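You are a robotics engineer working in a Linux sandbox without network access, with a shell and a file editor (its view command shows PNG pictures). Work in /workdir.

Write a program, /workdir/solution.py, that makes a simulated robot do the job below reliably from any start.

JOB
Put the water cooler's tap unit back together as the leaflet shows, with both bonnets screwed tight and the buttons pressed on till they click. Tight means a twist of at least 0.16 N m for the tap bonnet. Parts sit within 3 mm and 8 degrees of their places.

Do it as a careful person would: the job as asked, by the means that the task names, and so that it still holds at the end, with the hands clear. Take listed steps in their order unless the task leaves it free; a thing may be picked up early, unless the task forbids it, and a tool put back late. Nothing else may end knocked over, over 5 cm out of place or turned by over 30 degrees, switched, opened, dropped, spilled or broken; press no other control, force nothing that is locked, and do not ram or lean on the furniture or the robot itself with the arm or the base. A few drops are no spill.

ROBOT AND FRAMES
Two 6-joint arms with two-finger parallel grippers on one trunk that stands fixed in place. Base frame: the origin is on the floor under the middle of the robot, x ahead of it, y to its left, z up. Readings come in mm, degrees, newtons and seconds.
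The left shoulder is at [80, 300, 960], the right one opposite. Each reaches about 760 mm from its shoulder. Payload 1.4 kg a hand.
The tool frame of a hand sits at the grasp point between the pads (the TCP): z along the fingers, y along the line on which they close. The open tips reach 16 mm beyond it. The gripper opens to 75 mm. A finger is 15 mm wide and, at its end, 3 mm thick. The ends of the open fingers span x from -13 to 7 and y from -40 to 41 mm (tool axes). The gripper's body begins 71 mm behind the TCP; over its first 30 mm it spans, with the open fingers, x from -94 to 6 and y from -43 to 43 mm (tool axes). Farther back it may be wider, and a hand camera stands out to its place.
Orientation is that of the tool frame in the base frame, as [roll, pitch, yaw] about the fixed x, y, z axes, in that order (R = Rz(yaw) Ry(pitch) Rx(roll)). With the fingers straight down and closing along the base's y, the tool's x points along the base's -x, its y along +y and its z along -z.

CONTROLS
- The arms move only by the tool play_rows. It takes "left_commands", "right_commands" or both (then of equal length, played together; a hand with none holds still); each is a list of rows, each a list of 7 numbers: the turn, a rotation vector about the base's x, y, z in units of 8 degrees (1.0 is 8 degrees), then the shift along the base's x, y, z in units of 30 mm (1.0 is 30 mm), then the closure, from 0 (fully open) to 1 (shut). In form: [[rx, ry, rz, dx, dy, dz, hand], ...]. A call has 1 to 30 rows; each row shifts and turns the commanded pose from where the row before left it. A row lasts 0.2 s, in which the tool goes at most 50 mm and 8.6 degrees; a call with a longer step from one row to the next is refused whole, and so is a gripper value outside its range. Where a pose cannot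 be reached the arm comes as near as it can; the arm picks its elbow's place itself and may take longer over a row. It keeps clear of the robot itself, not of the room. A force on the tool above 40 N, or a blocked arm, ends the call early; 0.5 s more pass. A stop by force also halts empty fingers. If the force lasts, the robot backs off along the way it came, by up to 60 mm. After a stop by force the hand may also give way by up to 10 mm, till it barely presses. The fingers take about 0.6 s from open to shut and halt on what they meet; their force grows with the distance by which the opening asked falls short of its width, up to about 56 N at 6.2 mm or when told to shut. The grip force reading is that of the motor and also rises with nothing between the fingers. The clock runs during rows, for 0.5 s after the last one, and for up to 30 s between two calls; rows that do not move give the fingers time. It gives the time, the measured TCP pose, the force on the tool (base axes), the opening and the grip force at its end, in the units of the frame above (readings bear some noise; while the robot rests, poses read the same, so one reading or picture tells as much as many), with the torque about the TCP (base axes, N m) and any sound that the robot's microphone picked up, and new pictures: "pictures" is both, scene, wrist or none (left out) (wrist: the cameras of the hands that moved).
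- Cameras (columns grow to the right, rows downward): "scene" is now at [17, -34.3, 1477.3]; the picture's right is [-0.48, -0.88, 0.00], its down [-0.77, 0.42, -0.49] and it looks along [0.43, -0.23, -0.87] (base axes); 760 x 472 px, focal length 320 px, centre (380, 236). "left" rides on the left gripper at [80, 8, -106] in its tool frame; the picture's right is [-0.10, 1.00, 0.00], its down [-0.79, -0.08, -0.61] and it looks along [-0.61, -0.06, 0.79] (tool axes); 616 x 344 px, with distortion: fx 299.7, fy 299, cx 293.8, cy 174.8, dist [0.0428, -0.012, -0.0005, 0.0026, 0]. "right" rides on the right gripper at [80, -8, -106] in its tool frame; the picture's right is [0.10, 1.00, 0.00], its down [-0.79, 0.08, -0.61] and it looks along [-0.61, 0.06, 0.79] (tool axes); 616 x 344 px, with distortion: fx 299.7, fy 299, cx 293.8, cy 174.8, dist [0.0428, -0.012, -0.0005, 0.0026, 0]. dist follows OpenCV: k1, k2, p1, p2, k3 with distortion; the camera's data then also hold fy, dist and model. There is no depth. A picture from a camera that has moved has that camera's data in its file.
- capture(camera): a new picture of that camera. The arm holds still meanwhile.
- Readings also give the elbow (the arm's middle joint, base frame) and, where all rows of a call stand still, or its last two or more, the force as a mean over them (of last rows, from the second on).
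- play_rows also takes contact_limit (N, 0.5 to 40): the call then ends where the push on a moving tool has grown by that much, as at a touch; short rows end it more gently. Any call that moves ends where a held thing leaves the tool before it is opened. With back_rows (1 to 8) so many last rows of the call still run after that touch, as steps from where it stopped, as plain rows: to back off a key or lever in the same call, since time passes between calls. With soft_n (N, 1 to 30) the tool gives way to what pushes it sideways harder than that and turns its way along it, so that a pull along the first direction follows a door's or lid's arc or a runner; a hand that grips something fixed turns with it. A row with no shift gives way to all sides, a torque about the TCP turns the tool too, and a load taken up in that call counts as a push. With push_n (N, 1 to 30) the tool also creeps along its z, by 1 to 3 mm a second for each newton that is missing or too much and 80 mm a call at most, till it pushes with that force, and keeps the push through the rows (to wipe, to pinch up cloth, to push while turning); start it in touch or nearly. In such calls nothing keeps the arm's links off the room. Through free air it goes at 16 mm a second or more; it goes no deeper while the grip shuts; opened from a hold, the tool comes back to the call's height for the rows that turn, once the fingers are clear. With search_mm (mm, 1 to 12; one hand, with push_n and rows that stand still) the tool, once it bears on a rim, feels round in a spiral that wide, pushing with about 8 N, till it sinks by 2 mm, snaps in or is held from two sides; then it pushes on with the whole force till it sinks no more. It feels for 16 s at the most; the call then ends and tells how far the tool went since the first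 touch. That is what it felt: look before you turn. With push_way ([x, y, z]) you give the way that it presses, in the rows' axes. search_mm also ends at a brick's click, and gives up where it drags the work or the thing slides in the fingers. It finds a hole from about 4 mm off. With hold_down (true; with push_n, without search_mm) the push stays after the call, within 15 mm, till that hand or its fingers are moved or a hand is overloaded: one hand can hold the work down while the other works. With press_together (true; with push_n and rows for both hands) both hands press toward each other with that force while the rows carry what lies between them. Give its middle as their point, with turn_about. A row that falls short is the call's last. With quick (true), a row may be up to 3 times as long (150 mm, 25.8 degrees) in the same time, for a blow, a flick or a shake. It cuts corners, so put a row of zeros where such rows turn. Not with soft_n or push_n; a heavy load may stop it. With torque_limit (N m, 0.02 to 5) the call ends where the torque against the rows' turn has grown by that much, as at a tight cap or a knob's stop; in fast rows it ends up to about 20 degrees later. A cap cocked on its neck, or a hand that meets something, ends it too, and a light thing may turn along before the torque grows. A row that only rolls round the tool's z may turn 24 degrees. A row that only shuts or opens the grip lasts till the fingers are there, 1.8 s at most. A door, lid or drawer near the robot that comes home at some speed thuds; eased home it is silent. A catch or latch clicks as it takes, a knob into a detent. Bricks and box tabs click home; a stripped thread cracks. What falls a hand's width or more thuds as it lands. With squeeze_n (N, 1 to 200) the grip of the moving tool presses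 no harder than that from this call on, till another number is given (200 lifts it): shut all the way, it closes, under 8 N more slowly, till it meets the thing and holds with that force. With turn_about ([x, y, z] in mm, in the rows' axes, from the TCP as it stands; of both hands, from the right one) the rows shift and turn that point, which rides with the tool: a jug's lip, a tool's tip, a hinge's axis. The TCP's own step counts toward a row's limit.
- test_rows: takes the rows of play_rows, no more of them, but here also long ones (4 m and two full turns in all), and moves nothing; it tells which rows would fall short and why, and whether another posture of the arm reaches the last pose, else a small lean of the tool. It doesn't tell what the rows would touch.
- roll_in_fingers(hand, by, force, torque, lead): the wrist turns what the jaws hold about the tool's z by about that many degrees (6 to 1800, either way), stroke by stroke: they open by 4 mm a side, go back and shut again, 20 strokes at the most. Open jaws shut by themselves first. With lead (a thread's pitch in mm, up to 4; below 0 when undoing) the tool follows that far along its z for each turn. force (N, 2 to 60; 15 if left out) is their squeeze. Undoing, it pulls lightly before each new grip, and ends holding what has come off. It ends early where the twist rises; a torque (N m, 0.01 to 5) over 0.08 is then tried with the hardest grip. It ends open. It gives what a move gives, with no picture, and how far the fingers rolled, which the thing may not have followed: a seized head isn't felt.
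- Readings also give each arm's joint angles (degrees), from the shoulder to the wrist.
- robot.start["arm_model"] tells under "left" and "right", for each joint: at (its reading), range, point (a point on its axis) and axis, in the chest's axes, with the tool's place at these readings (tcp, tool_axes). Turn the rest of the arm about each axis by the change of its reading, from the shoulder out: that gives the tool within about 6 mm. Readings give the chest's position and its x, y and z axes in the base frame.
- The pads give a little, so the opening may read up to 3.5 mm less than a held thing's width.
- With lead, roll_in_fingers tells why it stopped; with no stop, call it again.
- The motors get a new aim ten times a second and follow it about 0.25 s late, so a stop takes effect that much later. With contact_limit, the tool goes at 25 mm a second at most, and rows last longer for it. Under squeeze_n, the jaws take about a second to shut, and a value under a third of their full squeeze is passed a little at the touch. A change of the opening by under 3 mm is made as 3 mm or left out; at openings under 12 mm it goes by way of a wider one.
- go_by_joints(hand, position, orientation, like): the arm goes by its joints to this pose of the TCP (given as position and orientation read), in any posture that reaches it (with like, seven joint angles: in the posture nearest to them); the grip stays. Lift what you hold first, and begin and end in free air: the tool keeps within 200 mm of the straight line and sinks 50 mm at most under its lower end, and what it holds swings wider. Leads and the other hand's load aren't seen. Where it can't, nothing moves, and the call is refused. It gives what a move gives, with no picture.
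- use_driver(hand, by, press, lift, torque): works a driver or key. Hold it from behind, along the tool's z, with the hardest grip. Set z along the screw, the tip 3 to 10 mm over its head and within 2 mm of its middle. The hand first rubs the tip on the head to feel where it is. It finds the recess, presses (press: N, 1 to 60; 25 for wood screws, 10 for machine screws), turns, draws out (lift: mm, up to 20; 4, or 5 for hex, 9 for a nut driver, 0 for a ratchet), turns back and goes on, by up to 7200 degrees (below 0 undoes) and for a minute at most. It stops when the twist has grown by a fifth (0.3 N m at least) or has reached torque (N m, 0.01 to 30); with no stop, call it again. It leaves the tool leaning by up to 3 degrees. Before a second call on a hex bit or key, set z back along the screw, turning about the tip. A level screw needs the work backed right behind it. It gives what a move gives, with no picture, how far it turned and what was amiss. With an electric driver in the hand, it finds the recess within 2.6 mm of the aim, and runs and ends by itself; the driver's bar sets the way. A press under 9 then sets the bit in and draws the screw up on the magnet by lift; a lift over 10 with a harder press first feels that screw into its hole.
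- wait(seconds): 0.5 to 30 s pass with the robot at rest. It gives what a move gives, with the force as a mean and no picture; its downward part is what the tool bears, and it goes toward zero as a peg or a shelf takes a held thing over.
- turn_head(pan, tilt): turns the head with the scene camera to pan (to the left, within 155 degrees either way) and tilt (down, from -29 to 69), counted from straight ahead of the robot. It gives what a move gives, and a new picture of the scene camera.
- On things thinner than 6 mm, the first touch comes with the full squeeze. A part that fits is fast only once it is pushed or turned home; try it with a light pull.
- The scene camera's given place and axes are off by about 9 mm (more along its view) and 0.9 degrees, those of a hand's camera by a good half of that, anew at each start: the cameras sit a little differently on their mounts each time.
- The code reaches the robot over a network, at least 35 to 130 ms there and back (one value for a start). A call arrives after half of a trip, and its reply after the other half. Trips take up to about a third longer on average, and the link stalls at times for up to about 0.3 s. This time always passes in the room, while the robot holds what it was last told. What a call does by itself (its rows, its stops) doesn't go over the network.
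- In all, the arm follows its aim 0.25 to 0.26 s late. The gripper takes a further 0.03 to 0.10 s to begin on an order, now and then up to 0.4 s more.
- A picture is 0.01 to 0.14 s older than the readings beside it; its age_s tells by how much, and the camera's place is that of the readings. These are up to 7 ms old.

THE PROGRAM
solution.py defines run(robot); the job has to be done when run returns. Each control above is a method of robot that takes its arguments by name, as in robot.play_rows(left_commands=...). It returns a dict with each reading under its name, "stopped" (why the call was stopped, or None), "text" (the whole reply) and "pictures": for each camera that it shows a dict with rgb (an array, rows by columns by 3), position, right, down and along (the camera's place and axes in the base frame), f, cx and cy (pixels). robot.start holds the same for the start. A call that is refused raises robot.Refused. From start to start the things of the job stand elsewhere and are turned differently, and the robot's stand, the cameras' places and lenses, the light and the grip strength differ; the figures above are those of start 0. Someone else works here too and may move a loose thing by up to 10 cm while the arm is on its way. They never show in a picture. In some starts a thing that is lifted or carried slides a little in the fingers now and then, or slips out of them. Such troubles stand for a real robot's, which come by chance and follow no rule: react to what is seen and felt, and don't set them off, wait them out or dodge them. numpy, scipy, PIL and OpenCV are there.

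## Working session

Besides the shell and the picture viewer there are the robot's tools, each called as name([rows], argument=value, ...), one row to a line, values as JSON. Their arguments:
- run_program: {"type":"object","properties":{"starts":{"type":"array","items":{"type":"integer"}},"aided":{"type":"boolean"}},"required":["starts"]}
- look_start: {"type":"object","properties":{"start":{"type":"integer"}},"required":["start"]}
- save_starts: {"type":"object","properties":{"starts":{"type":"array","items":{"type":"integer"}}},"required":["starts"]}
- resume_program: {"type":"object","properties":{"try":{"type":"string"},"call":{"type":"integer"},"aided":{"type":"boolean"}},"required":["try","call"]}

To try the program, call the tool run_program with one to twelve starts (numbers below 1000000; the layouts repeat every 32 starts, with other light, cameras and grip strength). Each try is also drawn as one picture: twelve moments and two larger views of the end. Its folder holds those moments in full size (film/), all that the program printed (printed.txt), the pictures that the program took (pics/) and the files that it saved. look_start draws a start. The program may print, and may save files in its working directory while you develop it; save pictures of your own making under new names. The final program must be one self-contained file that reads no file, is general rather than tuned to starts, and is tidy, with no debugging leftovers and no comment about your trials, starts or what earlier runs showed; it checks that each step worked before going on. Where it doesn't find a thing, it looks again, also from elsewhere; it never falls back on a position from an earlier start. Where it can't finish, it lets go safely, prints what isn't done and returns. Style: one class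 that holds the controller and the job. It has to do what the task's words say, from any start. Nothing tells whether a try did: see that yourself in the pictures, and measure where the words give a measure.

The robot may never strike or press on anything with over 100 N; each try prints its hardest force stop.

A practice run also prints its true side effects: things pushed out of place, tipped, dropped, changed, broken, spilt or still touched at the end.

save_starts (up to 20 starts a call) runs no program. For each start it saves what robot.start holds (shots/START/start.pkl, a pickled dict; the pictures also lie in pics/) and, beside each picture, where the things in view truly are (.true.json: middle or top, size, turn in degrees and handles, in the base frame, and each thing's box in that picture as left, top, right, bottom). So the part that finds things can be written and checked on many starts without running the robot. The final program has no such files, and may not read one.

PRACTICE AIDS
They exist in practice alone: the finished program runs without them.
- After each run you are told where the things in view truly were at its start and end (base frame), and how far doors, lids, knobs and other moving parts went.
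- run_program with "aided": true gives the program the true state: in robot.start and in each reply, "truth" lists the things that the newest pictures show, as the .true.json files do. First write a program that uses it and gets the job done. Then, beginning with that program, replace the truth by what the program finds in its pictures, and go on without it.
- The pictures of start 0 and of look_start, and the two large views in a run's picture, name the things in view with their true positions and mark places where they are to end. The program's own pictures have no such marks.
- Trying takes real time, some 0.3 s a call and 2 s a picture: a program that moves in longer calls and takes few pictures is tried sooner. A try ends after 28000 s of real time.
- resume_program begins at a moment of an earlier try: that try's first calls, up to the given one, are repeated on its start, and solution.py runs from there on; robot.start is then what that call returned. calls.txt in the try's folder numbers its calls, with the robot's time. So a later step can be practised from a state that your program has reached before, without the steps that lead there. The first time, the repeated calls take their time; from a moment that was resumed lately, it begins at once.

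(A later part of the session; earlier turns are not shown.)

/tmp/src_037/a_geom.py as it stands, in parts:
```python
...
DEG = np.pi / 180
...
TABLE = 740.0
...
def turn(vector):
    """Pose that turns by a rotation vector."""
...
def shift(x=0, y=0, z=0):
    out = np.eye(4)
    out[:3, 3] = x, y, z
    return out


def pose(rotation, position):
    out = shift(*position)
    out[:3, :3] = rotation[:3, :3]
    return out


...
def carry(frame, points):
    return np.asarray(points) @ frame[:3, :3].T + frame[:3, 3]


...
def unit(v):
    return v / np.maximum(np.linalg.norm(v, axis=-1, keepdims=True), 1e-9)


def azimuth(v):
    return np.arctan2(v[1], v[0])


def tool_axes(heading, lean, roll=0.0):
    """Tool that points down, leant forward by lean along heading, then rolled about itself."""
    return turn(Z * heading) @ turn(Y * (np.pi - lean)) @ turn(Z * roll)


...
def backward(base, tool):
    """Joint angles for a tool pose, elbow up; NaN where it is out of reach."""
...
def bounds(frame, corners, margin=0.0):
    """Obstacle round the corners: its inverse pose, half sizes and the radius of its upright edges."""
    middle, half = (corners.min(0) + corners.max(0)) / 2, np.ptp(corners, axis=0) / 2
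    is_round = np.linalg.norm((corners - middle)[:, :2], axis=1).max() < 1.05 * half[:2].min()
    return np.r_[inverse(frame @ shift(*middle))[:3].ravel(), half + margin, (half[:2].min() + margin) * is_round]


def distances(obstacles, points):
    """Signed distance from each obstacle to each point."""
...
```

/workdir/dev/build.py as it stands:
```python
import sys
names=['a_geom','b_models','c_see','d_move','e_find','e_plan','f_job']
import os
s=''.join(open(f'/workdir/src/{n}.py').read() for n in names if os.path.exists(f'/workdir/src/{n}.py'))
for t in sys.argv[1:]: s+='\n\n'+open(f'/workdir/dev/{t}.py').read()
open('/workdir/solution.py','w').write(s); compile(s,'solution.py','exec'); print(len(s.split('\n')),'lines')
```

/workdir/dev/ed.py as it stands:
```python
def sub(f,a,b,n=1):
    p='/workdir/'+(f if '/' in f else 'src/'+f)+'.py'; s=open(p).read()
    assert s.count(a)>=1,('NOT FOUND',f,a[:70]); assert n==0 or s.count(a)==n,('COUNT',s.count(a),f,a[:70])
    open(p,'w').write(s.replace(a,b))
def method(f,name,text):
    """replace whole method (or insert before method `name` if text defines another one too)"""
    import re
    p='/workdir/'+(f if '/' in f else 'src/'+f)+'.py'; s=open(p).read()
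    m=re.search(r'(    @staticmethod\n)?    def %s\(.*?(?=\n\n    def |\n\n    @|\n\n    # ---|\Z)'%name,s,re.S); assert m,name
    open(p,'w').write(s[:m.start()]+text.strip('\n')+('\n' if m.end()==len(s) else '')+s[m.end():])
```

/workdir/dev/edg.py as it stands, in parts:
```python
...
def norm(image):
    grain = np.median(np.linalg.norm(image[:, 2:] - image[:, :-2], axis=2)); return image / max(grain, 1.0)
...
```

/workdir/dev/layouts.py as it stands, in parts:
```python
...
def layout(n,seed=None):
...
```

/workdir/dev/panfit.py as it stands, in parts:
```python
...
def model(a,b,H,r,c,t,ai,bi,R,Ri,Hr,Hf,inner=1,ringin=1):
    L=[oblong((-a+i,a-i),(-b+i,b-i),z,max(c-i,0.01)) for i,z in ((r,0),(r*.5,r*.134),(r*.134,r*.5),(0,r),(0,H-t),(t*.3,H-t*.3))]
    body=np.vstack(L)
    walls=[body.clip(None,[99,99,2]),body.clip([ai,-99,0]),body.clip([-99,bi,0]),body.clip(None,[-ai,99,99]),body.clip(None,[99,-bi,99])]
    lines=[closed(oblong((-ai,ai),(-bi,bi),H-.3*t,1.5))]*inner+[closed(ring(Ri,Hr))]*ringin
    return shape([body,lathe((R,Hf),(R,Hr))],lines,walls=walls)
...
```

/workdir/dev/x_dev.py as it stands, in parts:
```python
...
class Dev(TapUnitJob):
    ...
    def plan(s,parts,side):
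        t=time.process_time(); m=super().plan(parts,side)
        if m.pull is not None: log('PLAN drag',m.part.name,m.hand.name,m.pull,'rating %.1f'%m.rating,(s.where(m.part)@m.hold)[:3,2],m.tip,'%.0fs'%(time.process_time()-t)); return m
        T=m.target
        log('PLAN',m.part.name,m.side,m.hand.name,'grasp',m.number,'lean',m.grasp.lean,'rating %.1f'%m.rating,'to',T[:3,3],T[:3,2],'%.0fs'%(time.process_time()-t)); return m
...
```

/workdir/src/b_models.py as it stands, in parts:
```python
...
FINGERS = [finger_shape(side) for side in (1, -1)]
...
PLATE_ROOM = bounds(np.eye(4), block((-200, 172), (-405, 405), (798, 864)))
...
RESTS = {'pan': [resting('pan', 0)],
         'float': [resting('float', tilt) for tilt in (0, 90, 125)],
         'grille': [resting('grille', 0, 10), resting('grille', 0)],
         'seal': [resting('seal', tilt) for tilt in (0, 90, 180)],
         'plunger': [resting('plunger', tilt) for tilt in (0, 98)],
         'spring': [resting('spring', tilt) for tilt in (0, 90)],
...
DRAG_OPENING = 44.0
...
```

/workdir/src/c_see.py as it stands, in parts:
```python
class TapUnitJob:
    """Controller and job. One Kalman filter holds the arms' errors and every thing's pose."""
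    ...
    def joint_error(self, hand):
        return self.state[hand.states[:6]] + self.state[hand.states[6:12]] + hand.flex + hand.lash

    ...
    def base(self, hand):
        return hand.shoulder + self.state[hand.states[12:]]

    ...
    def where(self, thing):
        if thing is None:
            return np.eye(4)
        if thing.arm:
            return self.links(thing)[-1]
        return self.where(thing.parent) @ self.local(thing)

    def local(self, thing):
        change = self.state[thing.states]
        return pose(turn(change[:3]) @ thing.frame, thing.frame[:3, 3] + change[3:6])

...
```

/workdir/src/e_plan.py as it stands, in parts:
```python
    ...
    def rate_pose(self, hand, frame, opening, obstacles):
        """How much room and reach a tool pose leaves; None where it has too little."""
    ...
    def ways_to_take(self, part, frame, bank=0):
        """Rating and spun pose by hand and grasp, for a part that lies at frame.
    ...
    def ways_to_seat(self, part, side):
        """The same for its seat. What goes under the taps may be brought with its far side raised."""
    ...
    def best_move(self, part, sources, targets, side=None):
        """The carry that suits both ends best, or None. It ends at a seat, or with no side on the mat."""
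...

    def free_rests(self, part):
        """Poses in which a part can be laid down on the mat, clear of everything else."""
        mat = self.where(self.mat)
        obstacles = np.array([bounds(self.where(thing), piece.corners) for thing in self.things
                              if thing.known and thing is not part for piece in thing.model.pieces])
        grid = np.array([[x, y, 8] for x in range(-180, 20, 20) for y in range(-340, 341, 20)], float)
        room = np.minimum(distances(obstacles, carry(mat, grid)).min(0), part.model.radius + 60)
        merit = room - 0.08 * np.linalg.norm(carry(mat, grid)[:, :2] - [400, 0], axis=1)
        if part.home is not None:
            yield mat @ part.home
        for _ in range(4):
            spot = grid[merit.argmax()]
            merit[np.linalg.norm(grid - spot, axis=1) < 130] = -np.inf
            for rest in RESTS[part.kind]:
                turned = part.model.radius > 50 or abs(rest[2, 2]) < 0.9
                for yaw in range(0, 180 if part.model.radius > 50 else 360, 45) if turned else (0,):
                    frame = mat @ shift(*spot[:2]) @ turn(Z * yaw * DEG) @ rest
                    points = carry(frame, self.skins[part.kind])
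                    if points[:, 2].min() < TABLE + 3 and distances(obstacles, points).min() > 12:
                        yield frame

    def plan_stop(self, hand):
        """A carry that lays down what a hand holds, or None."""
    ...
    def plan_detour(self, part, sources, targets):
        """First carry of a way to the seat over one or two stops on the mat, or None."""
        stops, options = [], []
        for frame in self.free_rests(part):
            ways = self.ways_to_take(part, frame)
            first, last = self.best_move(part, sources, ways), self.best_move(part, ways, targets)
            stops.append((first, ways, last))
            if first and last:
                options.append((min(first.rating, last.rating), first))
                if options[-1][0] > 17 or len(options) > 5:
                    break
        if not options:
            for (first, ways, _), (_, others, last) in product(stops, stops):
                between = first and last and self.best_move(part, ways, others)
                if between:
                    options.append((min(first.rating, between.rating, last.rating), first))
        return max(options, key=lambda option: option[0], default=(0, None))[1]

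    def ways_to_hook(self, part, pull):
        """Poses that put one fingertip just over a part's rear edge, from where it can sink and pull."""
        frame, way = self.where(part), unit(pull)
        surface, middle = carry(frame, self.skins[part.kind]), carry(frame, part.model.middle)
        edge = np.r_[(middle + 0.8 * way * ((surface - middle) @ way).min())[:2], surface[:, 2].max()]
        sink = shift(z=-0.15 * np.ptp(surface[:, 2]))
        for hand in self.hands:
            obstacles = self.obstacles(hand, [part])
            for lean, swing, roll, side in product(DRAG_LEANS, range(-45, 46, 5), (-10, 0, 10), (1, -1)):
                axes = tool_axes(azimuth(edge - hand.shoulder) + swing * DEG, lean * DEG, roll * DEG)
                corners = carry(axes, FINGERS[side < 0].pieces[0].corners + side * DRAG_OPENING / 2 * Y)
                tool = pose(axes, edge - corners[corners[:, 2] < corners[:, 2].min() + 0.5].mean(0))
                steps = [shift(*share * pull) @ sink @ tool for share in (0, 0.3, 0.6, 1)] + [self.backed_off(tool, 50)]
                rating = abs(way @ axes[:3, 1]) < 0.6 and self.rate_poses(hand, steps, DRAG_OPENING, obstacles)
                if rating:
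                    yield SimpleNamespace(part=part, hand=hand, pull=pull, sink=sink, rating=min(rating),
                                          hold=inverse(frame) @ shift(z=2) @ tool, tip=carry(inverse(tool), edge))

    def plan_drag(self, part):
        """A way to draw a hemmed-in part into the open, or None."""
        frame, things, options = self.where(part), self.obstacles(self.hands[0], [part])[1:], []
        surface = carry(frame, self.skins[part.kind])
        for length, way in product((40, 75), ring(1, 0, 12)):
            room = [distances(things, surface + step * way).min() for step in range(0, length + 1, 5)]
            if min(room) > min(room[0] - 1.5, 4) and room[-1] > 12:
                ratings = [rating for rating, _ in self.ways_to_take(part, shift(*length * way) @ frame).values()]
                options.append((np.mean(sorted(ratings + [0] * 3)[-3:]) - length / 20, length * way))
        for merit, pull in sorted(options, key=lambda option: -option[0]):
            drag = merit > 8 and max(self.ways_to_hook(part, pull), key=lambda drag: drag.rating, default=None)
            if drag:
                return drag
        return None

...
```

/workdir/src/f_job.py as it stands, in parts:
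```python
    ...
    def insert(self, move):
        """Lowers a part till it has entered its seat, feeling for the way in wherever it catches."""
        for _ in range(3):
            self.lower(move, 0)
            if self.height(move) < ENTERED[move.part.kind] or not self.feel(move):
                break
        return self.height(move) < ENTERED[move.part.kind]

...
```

```bash
cd /workdir && export OMP_NUM_THREADS=1 OPENBLAS_NUM_THREADS=1; cat > /tmp/t3.py <<'EOF'
import sys; sys.argv=['x']; sys.path.insert(0,'/workdir/dev')
from layouts import *
for seed in (7,107,None):
    j=layout(7,seed); p=[p for p in j.parts if p.name=='pan'][0]
    print(seed,[ (j.state[h.states[:6]]/DEG) for h in j.hands], j.where(p)[:3,3], azimuth(j.where(p)[:3,0])/DEG)
    for j.leeway in (0,3):
        w=j.ways_to_take(p,j.where(p)); t=j.ways_to_seat(p,0)
        print(' take',{k:round(v[0]) for k,v in w.items()}); print(' seat',{k:round(v[0]) for k,v in t.items()})
EOF
python3 /tmp/t3.py; grep -h "PLAN pan\|PLAN drag" runs/03*_start{7,39,71}/dev.txt
```

```text
7 [array([-0.3, -0.6,  0.1,  4.4, -0.8, -2.8]), array([ 0.3,  1.4,  0.2, -5.3,  0.3,  0.3])] [208.  64. 740.] 4.999999999999995
 take {('left', 0): 13, ('left', 1): 5, ('left', 3): 9, ('left', 8): 15, ('left', 9): 16, ('left', 10): 16, ('left', 11): 10, ('left', 12): 3, ('left', 15): 17, ('left', 16): 16, ('left', 17): 13, ('left', 18): 5, ('left', 19): 2, ('left', 21): 17, ('left', 22): 17, ('left', 23): 17, ('left', 24): 10, ('left', 25): 5, ('left', 26): 2, ('left', 27): 17, ('left', 28): 17, ('left', 29): 17, ('left', 30): 15, ('left', 31): 10, ('left', 32): 5, ('left', 33): 17, ('left', 34): 17, ('left', 35): 17, ('left', 36): 12, ('right', 1): 10, ('right', 3): 11}
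 seat {('left', 7): 11, ('left', 6): 9, ('left', 5): 9, ('right', 7): 12, ('right', 14): 12, ('right', 33): 13, ('right', 34): 13, ('right', 6): 10, ('right', 8): 10, ('right', 10): 12, ('right', 11): 12, ('right', 12): 12, ('right', 13): 12, ('right', 15): 12, ('right', 17): 12, ('right', 18): 12, ('right', 19): 11, ('right', 20): 12, ('right', 21): 13, ('right', 22): 12, ('right', 23): 12, ('right', 24): 12, ('right', 25): 12, ('right', 26): 11, ('right', 28): 12, ('right', 29): 12, ('right', 30): 12, ('right', 31): 12, ('right', 35): 12, ('right', 36): 12, ('right', 5): 9, ('right', 9): 10, ('right', 16): 11, ('right', 27): 11, ('right', 32): 11}
 take {('left', 0): 15, ('left', 1): 8, ('left', 3): 11, ('left', 8): 17, ('left', 9): 18, ('left', 10): 18, ('left', 11): 12, ('left', 12): 5, ('left', 15): 18, ('left', 16): 18, ('left', 17): 14, ('left', 18): 7, ('left', 19): 4, ('left', 21): 19, ('left', 22): 19, ('left', 23): 18, ('left', 24): 12, ('left', 25): 7, ('left', 26): 4, ('left', 27): 19, ('left', 28): 19, ('left', 29): 19, ('left', 30): 16, ('left', 31): 11, ('left', 32): 7, ('left', 33): 19, ('left', 34): 19, ('left', 35): 19, ('left', 36): 14, ('right', 1): 12, ('right', 3): 13}
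 seat {('left', 7): 13, ('left', 6): 11, ('left', 5): 11, ('right', 7): 14, ('right', 14): 14, ('right', 21): 14, ('right', 24): 14, ('right', 33): 14, ('right', 34): 14, ('right', 6): 12, ('right', 8): 12, ('right', 10): 14, ('right', 11): 14, ('right', 12): 13, ('right', 13): 14, ('right', 15): 14, ('right', 17): 14, ('right', 18): 14, ('right', 19): 13, ('right', 20): 13, ('right', 22): 14, ('right', 23): 14, ('right', 25): 13, ('right', 26): 13, ('right', 28): 14, ('right', 29): 14, ('right', 30): 14, ('right', 31): 14, ('right', 35): 14, ('right', 36): 14, ('right', 5): 11, ('right', 9): 12, ('right', 16): 13, ('right', 27): 13, ('right', 32): 13}
107 [array([ 0.1, -0.1, -0.7, -4.9,  1.5,  1.2]), array([ 0.8, -0.3,  0.5,  0.9, -2. ,  3.3])] [208.  64. 740.] 4.999999999999995
 take {('left', 0): 13, ('left', 1): 10, ('left', 3): 11, ('left', 8): 15, ('left', 9): 16, ('left', 10): 17, ('left', 11): 15, ('left', 12): 8, ('left', 13): 4, ('left', 14): 2, ('left', 15): 17, ('left', 16): 17, ('left', 17): 17, ('left', 18): 11, ('left', 19): 6, ('left', 20): 3, ('left', 21): 17, ('left', 22): 17, ('left', 23): 17, ('left', 24): 15, ('left', 25): 10, ('left', 26): 7, ('left', 27): 17, ('left', 28): 17, ('left', 29): 17, ('left', 30): 17, ('left', 31): 14, ('left', 32): 11, ('left', 33): 17, ('left', 34): 17, ('left', 35): 17, ('left', 36): 16, ('right', 1): 10, ('right', 3): 10}
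 seat {('left', 7): 12, ('left', 6): 10, ('left', 5): 9, ('right', 7): 12, ('right', 14): 12, ('right', 33): 13, ('right', 34): 13, ('right', 6): 10, ('right', 8): 11, ('right', 10): 12, ('right', 11): 12, ('right', 12): 12, ('right', 13): 11, ('right', 15): 13, ('right', 16): 11, ('right', 17): 12, ('right', 18): 12, ('right', 19): 12, ('right', 20): 11, ('right', 21): 13, ('right', 22): 12, ('right', 23): 12, ('right', 24): 12, ('right', 25): 12, ('right', 26): 12, ('right', 27): 12, ('right', 28): 12, ('right', 29): 12, ('right', 30): 12, ('right', 31): 12, ('right', 35): 12, ('right', 36): 12, ('right', 5): 9, ('right', 9): 11, ('right', 32): 11}
 take {('left', 0): 15, ('left', 1): 13, ('left', 3): 13, ('left', 8): 17, ('left', 9): 19, ('left', 10): 19, ('left', 11): 17, ('left', 12): 10, ('left', 13): 6, ('left', 14): 4, ('left', 15): 19, ('left', 16): 19, ('left', 17): 19, ('left', 18): 13, ('left', 19): 8, ('left', 20): 5, ('left', 21): 19, ('left', 22): 19, ('left', 23): 19, ('left', 24): 17, ('left', 25): 12, ('left', 26): 9, ('left', 27): 19, ('left', 28): 19, ('left', 29): 19, ('left', 30): 19, ('left', 31): 16, ('left', 32): 13, ('left', 33): 19, ('left', 34): 19, ('left', 35): 19, ('left', 36): 17, ('right', 1): 12, ('right', 3): 12}
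 seat {('left', 7): 14, ('left', 6): 12, ('left', 5): 11, ('right', 7): 14, ('right', 8): 14, ('right', 14): 14, ('right', 15): 14, ('right', 21): 14, ('right', 24): 14, ('right', 33): 14, ('right', 34): 14, ('right', 6): 12, ('right', 10): 14, ('right', 11): 14, ('right', 12): 14, ('right', 13): 13, ('right', 16): 13, ('right', 17): 14, ('right', 18): 14, ('right', 19): 13, ('right', 20): 12, ('right', 22): 14, ('right', 23): 14, ('right', 25): 14, ('right', 26): 13, ('right', 27): 13, ('right', 28): 14, ('right', 29): 14, ('right', 30): 14, ('right', 31): 14, ('right', 35): 14, ('right', 36): 14, ('right', 5): 11, ('right', 9): 13, ('right', 32): 13}
None [array([0., 0., 0., 0., 0., 0.]), array([0., 0., 0., 0., 0., 0.])] [208.  64. 740.] 4.999999999999995
 take {('left', 0): 13, ('left', 1): 9, ('left', 3): 10, ('left', 8): 15, ('left', 9): 16, ('left', 10): 17, ('left', 11): 13, ('left', 12): 5, ('left', 13): 3, ('left', 14): 1, ('left', 15): 17, ('left', 16): 17, ('left', 17): 15, ('left', 18): 8, ('left', 19): 4, ('left', 20): 2, ('left', 21): 17, ('left', 22): 17, ('left', 23): 17, ('left', 24): 12, ('left', 25): 7, ('left', 26): 5, ('left', 27): 17, ('left', 28): 17, ('left', 29): 17, ('left', 30): 16, ('left', 31): 12, ('left', 32): 9, ('left', 33): 17, ('left', 34): 17, ('left', 35): 17, ('left', 36): 13, ('right', 1): 10, ('right', 3): 11}
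 seat {('left', 7): 12, ('left', 6): 10, ('left', 5): 9, ('right', 7): 12, ('right', 14): 12, ('right', 27): 12, ('right', 33): 13, ('right', 34): 13, ('right', 6): 10, ('right', 8): 11, ('right', 10): 12, ('right', 11): 12, ('right', 12): 12, ('right', 13): 11, ('right', 15): 13, ('right', 16): 11, ('right', 17): 12, ('right', 18): 12, ('right', 19): 11, ('right', 20): 10, ('right', 21): 13, ('right', 22): 12, ('right', 23): 12, ('right', 24): 12, ('right', 25): 12, ('right', 26): 12, ('right', 28): 12, ('right', 29): 12, ('right', 30): 12, ('right', 31): 12, ('right', 35): 12, ('right', 36): 12, ('right', 5): 9, ('right', 9): 11, ('right', 32): 11}
 take {('left', 0): 15, ('left', 1): 11, ('left', 3): 12, ('left', 8): 17, ('left', 9): 19, ('left', 10): 19, ('left', 11): 14, ('left', 12): 7, ('left', 13): 5, ('left', 14): 3, ('left', 15): 19, ('left', 16): 19, ('left', 17): 17, ('left', 18): 10, ('left', 19): 6, ('left', 20): 4, ('left', 21): 19, ('left', 22): 19, ('left', 23): 19, ('left', 24): 14, ('left', 25): 9, ('left', 26): 7, ('left', 27): 19, ('left', 28): 19, ('left', 29): 19, ('left', 30): 18, ('left', 31): 14, ('left', 32): 10, ('left', 33): 19, ('left', 34): 19, ('left', 35): 19, ('left', 36): 15, ('right', 1): 12, ('right', 3): 13}
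 seat {('left', 7): 14, ('left', 6): 12, ('left', 5): 11, ('right', 7): 14, ('right', 8): 14, ('right', 14): 14, ('right', 15): 14, ('right', 21): 14, ('right', 24): 14, ('right', 27): 14, ('right', 33): 14, ('right', 34): 14, ('right', 6): 12, ('right', 10): 14, ('right', 11): 14, ('right', 12): 14, ('right', 13): 13, ('right', 16): 13, ('right', 17): 14, ('right', 18): 14, ('right', 19): 13, ('right', 20): 12, ('right', 22): 14, ('right', 23): 14, ('right', 25): 14, ('right', 26): 13, ('right', 28): 14, ('right', 29): 14, ('right', 30): 14, ('right', 31): 14, ('right', 35): 14, ('right', 36): 14, ('right', 5): 11, ('right', 9): 13, ('right', 32): 13}
 PLAN pan None left grasp 48 lean -20 rating 23.7 to [-140.  340.    0.] [0. 0. 1.] 2s
 PLAN pan 0 right grasp 26 lean 52 rating 18.3 to [-0.8  0.  19. ] [-0.2  0.   1. ] 1s
 PLAN pan None left grasp 48 lean -20 rating 23.7 to [-140.  340.    0.] [0. 0. 1.] 1s
 PLAN pan 0 right grasp 26 lean 52 rating 18.2 to [-0.8  0.  19. ] [-0.2  0.   1. ] 1s
 PLAN pan None left grasp 27 lean -20 rating 23.7 to [-140.  340.    0.] [0. 0. 1.] 1s
 PLAN pan 0 right grasp 14 lean 52 rating 18.0 to [-0.9  0.  19.2] [-0.2 -0.   1. ] 1s
 PLAN drag bonnet right [-20.1 -34.8   0. ] rating 16.2 [ 0.7  0.5 -0.5] [ 6.3 22.3 15.9] 4sgrep: runs/03*_start7/dev.txt: No such file or directory
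grep: runs/03*_start39/dev.txt: No such file or directory
```

```bash
cd /workdir && export OMP_NUM_THREADS=1 OPENBLAS_NUM_THREADS=1; cat > /tmp/t3.py <<'EOF'
import sys; sys.argv=['x']; sys.path.insert(0,'/workdir/dev')
from layouts import *
j=layout(7,7); p=[p for p in j.parts if p.name=='pan'][0]
print([(q.name,j.local(q)[:2,3].round().tolist()) for q in j.parts])
w=j.ways_to_take(p,j.where(p)); t=j.ways_to_seat(p,0)
for f in j.free_rests(p):
    x=j.ways_to_take(p,f); a,b=j.best_move(p,w,x),j.best_move(p,x,t)
    print((f-j.where(j.mat))[:2,3],round(azimuth(f[:3,0])/DEG),a and round(a.rating),b and round(b.rating),sum(k[0]=='left' for k in x),sum(k[0]=='right' for k in x))
EOF
python3 /tmp/t3.py
```

```text
[('blue button', [-80.0, 259.0]), ('seal', [-136.0, -308.0]), ('seal', [-112.0, 157.0]), ('float', [-88.0, -365.0]), ('grille', [-158.0, -105.0]), ('pan', [-186.0, 84.0]), ('bonnet', [-26.0, 316.0]), ('bonnet', [142.0, -269.0]), ('plunger', [-110.0, 86.0]), ('plunger', [78.0, -132.0]), ('grey button', [30.0, -257.0]), ('spring', [-86.0, 22.0]), ('spring', [-14.0, -329.0])]
[-160.  320.] 0 24 None 12 0
[-160.  320.] 90 24 None 12 0
[-160.  320.] 135 19 None 4 0
[-180.  120.] 0 24 None 31 0
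```

```bash
cd /workdir && export OMP_NUM_THREADS=1 OPENBLAS_NUM_THREADS=1; cat > /tmp/e5.py <<'EOF'
import sys; sys.path.insert(0,'dev')
from ed import *
method('e_plan','free_rests','''
    def free_rests(self, part):
        """Poses in which a part can be laid down on the mat, clear of everything else: a few far apart, then more."""
        mat, long = self.where(self.mat), part.model.radius > 50
        obstacles = np.array([PLATE_ROOM] + [bounds(self.where(thing), piece.corners) for thing in self.things
                                             if thing.known and thing is not part for piece in thing.model.pieces])
        grid = np.array([[x, y, 8] for x in range(-180, 20, 20) for y in range(-340, 341, 20)], float)
        room = np.minimum(distances(obstacles, carry(mat, grid)).min(0), part.model.radius + 60)
        if part.home is not None:
            yield mat @ part.home
        for spacing, count, offset in ((130, 4, 0), (35, 30 * long, 20)):
            merit = room - 0.08 * np.linalg.norm(carry(mat, grid)[:, :2] - [400, 0], axis=1)
            for _ in range(count):
                spot = grid[merit.argmax()]
                merit[np.linalg.norm(grid - spot, axis=1) < spacing] = -np.inf
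                for rest in RESTS[part.kind]:
                    for yaw in range(offset, 180 if long else 360, 45 if long or abs(rest[2, 2]) < 0.9 else 360):
                        frame = mat @ shift(*spot[:2]) @ turn(Z * yaw * DEG) @ rest
                        points = carry(frame, self.skins[part.kind])
                        if points[:, 2].min() < TABLE + 3 and distances(obstacles, points).min() > 12:
                            yield frame
''')
sub('e_plan','''                options.append((min(first.rating, last.rating), first))
                if options[-1][0] > 17 or len(options) > 5:
                    break
''','''                options.append((min(first.rating, last.rating), first))
            if len(options) > 5 or options and options[-1][0] > 17 - len(stops) / 6:
                break
''')
EOF
python3 /tmp/e5.py; python3 /tmp/t3.py; python3 dev/layouts.py 7,22 0 & python3 dev/layouts.py 7,4 100; wait
```

```text
[('blue button', [-80.0, 259.0]), ('seal', [-136.0, -308.0]), ('seal', [-112.0, 157.0]), ('float', [-88.0, -365.0]), ('grille', [-158.0, -105.0]), ('pan', [-186.0, 84.0]), ('bonnet', [-26.0, 316.0]), ('bonnet', [142.0, -269.0]), ('plunger', [-110.0, 86.0]), ('plunger', [78.0, -132.0]), ('grey button', [30.0, -257.0]), ('spring', [-86.0, 22.0]), ('spring', [-14.0, -329.0])]
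[-140.  340.] 0 24 18 17 9
[-140.  340.] 90 24 None 14 0
[-140.  340.] 135 13 15 3 1
[-180.  200.] 0 24 None 28 0
[-180.  200.] 135 23 None 8 0
[-140.  340.] 110 23 None 7 0
[-160.  300.] 20 24 17 20 4
[-160.  300.] 110 24 None 9 0
[-160.  300.] 155 19 None 11 0
[-160.  220.] 155 21 14 22 1
[-180.  120.] 20 23 16 9 1
[-160.  260.] 20 24 17 25 4
[-160.  260.] 155 19 17 16 1
[-180.  180.] 20 24 16 11 1
[-180.  180.] 155 19 None 14 0
[-180.  340.] 65 24 None 9 0
[-180.  340.] 110 19 None 3 0
[-100. -240.] 110 16 19 3 19
[-180. -260.] 110 16 19 3 11
[-140. -240.] 110 16 19 3 16
7 [394. -20.] pan:D gril:(11) bonn:D 21s
7 [394. -20.] pan:D bonn:D 20s
4 [594. -20.] bonn:D blue:NONE[[158.0, 237.0]] grey:(12) 21s
22 [394. -20.] floa:D 22s
```

```bash
cd /workdir && export OMP_NUM_THREADS=1 OPENBLAS_NUM_THREADS=1; cat > /tmp/t4.py <<'EOF'
import sys; a=sys.argv[1:]; sys.argv=['x']; sys.path.insert(0,'/workdir/dev')
from layouts import *
for seed in map(int,a):
    j=layout(4,seed); p=[p for p in j.parts if p.name=='blue button'][0]
    for q in j.parts:
        if q.kind!='button': q.known=False
    h=j.hands[0]
    try:
        m=TapUnitJob.plan(j,[p],1); r=('drag' if m.pull is not None else 'take',round(m.rating,1),j.leeway)
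    except RuntimeError: r=None
    print(seed,j.state[h.states[:6]]/DEG,j.state[h.states[12:]],r,flush=True)
EOF
python3 /tmp/t4.py 104 1 2 3 4 5 6 & python3 /tmp/t4.py 7 8 9 10 11 12 13; wait; grep -h "PLAN.*\(blue\|drag\)" runs/0[23]*_start{4,36,68}/dev.txt 2>/dev/null
```

```text
104 [ 1.4 -0.7  0.2 -3.7  1.3  1.4] [-14.3  -5.    0.3] None
7 [-0.3 -0.6  0.1  4.4 -0.8 -2.8] [18.6  1.7 -6.4] ('drag', 13.0, 3)
8 [-0.3  0.1 -1.5 -4.9 -1.9 -0.6] [-26.8  -3.1  -1.1] None
1 [-0.5  0.2 -1.2  2.3  2.9 -1.1] [ 4.6 11.8 -4.7] ('drag', 12.7, 3)
9 [-0.7  0.2  0.9 -5.5 -1.6 -1.9] [-19.3   0.5   8.4] None
2 [-0.4  0.6  0.7  3.6  4.5 -1. ] [18.2 15.9  3.2] ('drag', 13.1, 3)
10 [-0.6 -0.   0.4 -5.9 -3.5 -2.4] [-23.   -4.9   5.9] None
3 [ 0.3  0.2 -0.  -8.1  1.1 -5.3] [-34.2   5.4   7.2] None
11 [ 0.4 -0.7  0.3 -1.9  3.2  0. ] [-6.5  7.3 -1.4] ('drag', 4.8, 3)
4 [ 0.9  0.7 -0.7 -0.7 -0.7  5.9] [ -6.1 -11.9   2. ] ('drag', 6.0, 3)
12 [-1.  -0.3  0.5  2.5 -2.   1.3] [12.6 -1.3 -1.6] ('drag', 13.4, 3)
5 [ 0.5 -0.5 -0.9  2.3  2.4  1.3] [ 5.7  2.9 -7.5] ('drag', 12.9, 3)
13 [ 0.7 -0.8  0.8  2.2  1.4 -1.8] [12.8  1.9 -2.9] ('drag', 13.4, 3)
6 [0.9 0.1 0.2 4.  2.1 1.4] [17.7  0.  -1.7] ('drag', 13.1, 3)
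 PLAN blue button 1 left grasp 8 lean 56 rating 13.8 to [  0.   52.1 221.3] [0. 0. 1.] 2s
 PLAN blue button 1 left grasp 8 lean 56 rating 13.6 to [  0.   52.1 221.3] [0. 0. 1.] 2s
 PLAN blue button 1 left grasp 8 lean 56 rating 10.7 to [  0.   52.1 221.3] [0. 0. 1.] 2s
 PLAN blue button 1 left grasp 8 lean 56 rating 8.3 to [ -0.   52.1 221.3] [0. 0. 1.] 2s
 PLAN blue button 1 left grasp 8 lean 56 rating 8.7 to [  0.   52.1 221.3] [0. 0. 1.] 2s
 PLAN drag blue button left [-39.1  39.1   0. ] rating 12.2 [ 0.8 -0.2 -0.6] [  6.3 -22.3  15.9] 3s
 PLAN drag blue button left [-80.4   0.    0. ] rating 12.9 [ 0.8 -0.3 -0.5] [  6.3 -22.3  15.9] 4s
 PLAN blue button 1 left grasp 8 lean 56 rating 11.2 to [  0.   52.1 221.3] [0. 0. 1.] 2s
```

```bash
cd /workdir && export OMP_NUM_THREADS=1 OPENBLAS_NUM_THREADS=1; cat > /tmp/t5.py <<'EOF'
import sys; a=sys.argv[1:]; sys.argv=['x']; sys.path.insert(0,'/workdir/dev')
from layouts import *
for seed in map(int,a):
    j=layout(4,seed); p=[p for p in j.parts if p.name=='blue button'][0]; j.leeway=3
    for q in j.parts:
        if q.kind!='button': q.known=False
    h=j.hands[0]; ob=j.obstacles(h,[p]); top=j.where(p)[:3,3]+16.7*Z; way=unit((top-h.shoulder)*[1,1,0]); best=(-99,)
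    for lean,swing,roll,side in product((55,58,61,64,67),range(-20,21,5),(-20,-10,0,10,20),(1,-1)):
        axes=tool_axes(azimuth(way)+swing*DEG,lean*DEG,roll*DEG); c=carry(axes,FINGERS[side<0].pieces[0].corners+side*DRAG_OPENING/2*Y); low=c[c[:,2]<c[:,2].min()+.5].mean(0)
        for d in range(14,max(best[0],-40),-2):
            tool=pose(axes,top+d*way-low-2.5*Z)
            if j.rate_pose(h,tool,DRAG_OPENING,ob) is not None:
                q=backward(j.base(h),tool); best=(d,lean,swing,roll,side,(q/DEG).round(),(q-j.joint_error(h))[2]/DEG,backward(h.shoulder,tool)[2]/DEG); break
    print(seed,j.state[h.states[12:]],best,flush=True)
EOF
python3 /tmp/t5.py 104 8 9 & python3 /tmp/t5.py 10 3 4; wait; grep -n "def spare" -A10 src/d_move.py
```

```text
104 [-14.3  -5.    0.3] (10, 58, -5, -10, -1, array([-2., 88., 25., 10.,  8., -5.]), 24.27165159111497, 42.72418702012541)
10 [-23.   -4.9   5.9] (-2, 58, -5, -10, -1, array([-2., 86., 30.,  6.,  8., -5.]), 29.609564908038937, 51.913045477930076)
8 [-26.8  -3.1  -1.1] (-4, 58, 0, -10, -1, array([-3., 84., 34.,  5.,  3., -8.]), 35.31618295089548, 55.832302220758876)
3 [-34.2   5.4   7.2] (-18, 58, 0, -10, -1, array([-4., 82., 40.,  0.,  2., -8.]), 39.99215790630806, 63.7561992540546)
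9 [-19.3   0.5   8.4] (2, 58, -5, -10, -1, array([-3., 87., 29.,  6.,  8., -5.]), 28.074294341197565, 49.109011550405434)
4 [ -6.1 -11.9   2. ] (14, 58, -5, -10, -1, array([-2., 85., 32.,  6.,  9., -5.]), 32.84021176126911, 38.94713304247386)
55:    def spare(self, hand, joints, frame):
56-        """Degrees left to a joint's limit, or to where a straight elbow makes the readings useless."""
57-        left = slack(joints - self.joint_error(hand))
58-        if left > 0:
59-            unshifted = backward(hand.shoulder, frame)
60-            straighter, other = sorted((unshifted[2], joints[2]))
61-            left = min(left, slack(unshifted) + 2 * DEG, 15 * DEG + 1.3 * straighter - other)
62-        return left / DEG
63-
64-    def way_is_free(self, hand, start, goal, points, obstacles, margins, wanted):
65-        """Walks a straight line of joint angles in strides that the clearance allows.
```

```bash
cd /workdir && export OMP_NUM_THREADS=1 OPENBLAS_NUM_THREADS=1; cat > /tmp/e6.py <<'EOF'
import sys; sys.path.insert(0,'dev')
from ed import *
sub('e_plan','''    def ways_to_hook(self, part, pull):
        """Poses that put one fingertip just over a part's rear edge, from where it can sink and pull."""''','''    def ways_to_hook(self, part, pull, beyond):
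        """Poses that put one fingertip over a part, so many radii beyond its middle, from where it can sink and pull."""''')
sub('e_plan',"(middle + 0.8 * way *","(middle + beyond * way *")
sub('e_plan',"sink = shift(z=-0.15 * np.ptp(surface[:, 2]))","sink = shift(z=-0.5 - 0.15 * max(beyond, 0) * np.ptp(surface[:, 2]))")
sub('e_plan','''        for merit, pull in sorted(options, key=lambda option: -option[0]):
            drag = merit > 8 and max(self.ways_to_hook(part, pull), key''','''        for beyond, (merit, pull) in product((0.8, -0.25), sorted(options, key=lambda option: -option[0])):
            drag = merit > 8 and max(self.ways_to_hook(part, pull, beyond), key''')
sub('e_plan','"""A way to draw a hemmed-in part into the open, or None."""','"""A way to draw a hemmed-in or far part into the open, by its rear edge or else by its top; or None."""')
EOF
python3 /tmp/e6.py; time python3 /tmp/t4.py 104 8 9 & python3 /tmp/t4.py 10 3 4; wait; python3 dev/build.py x_dev x_e1
```

```text
10 [-0.6 -0.   0.4 -5.9 -3.5 -2.4] [-23.   -4.9   5.9] ('drag', 3.2, 0)
104 [ 1.4 -0.7  0.2 -3.7  1.3  1.4] [-14.3  -5.    0.3] ('drag', 10.9, 0)
3 [ 0.3  0.2 -0.  -8.1  1.1 -5.3] [-34.2   5.4   7.2] None
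8 [-0.3  0.1 -1.5 -4.9 -1.9 -0.6] [-26.8  -3.1  -1.1] ('drag', 7.9, 3)
4 [ 0.9  0.7 -0.7 -0.7 -0.7  5.9] [ -6.1 -11.9   2. ] ('drag', 11.7, 0)
9 [-0.7  0.2  0.9 -5.5 -1.6 -1.9] [-19.3   0.5   8.4] ('drag', 7.6, 0)
2353 lines
real	0m16.039s
user	0m15.696s
sys	0m0.053s
```

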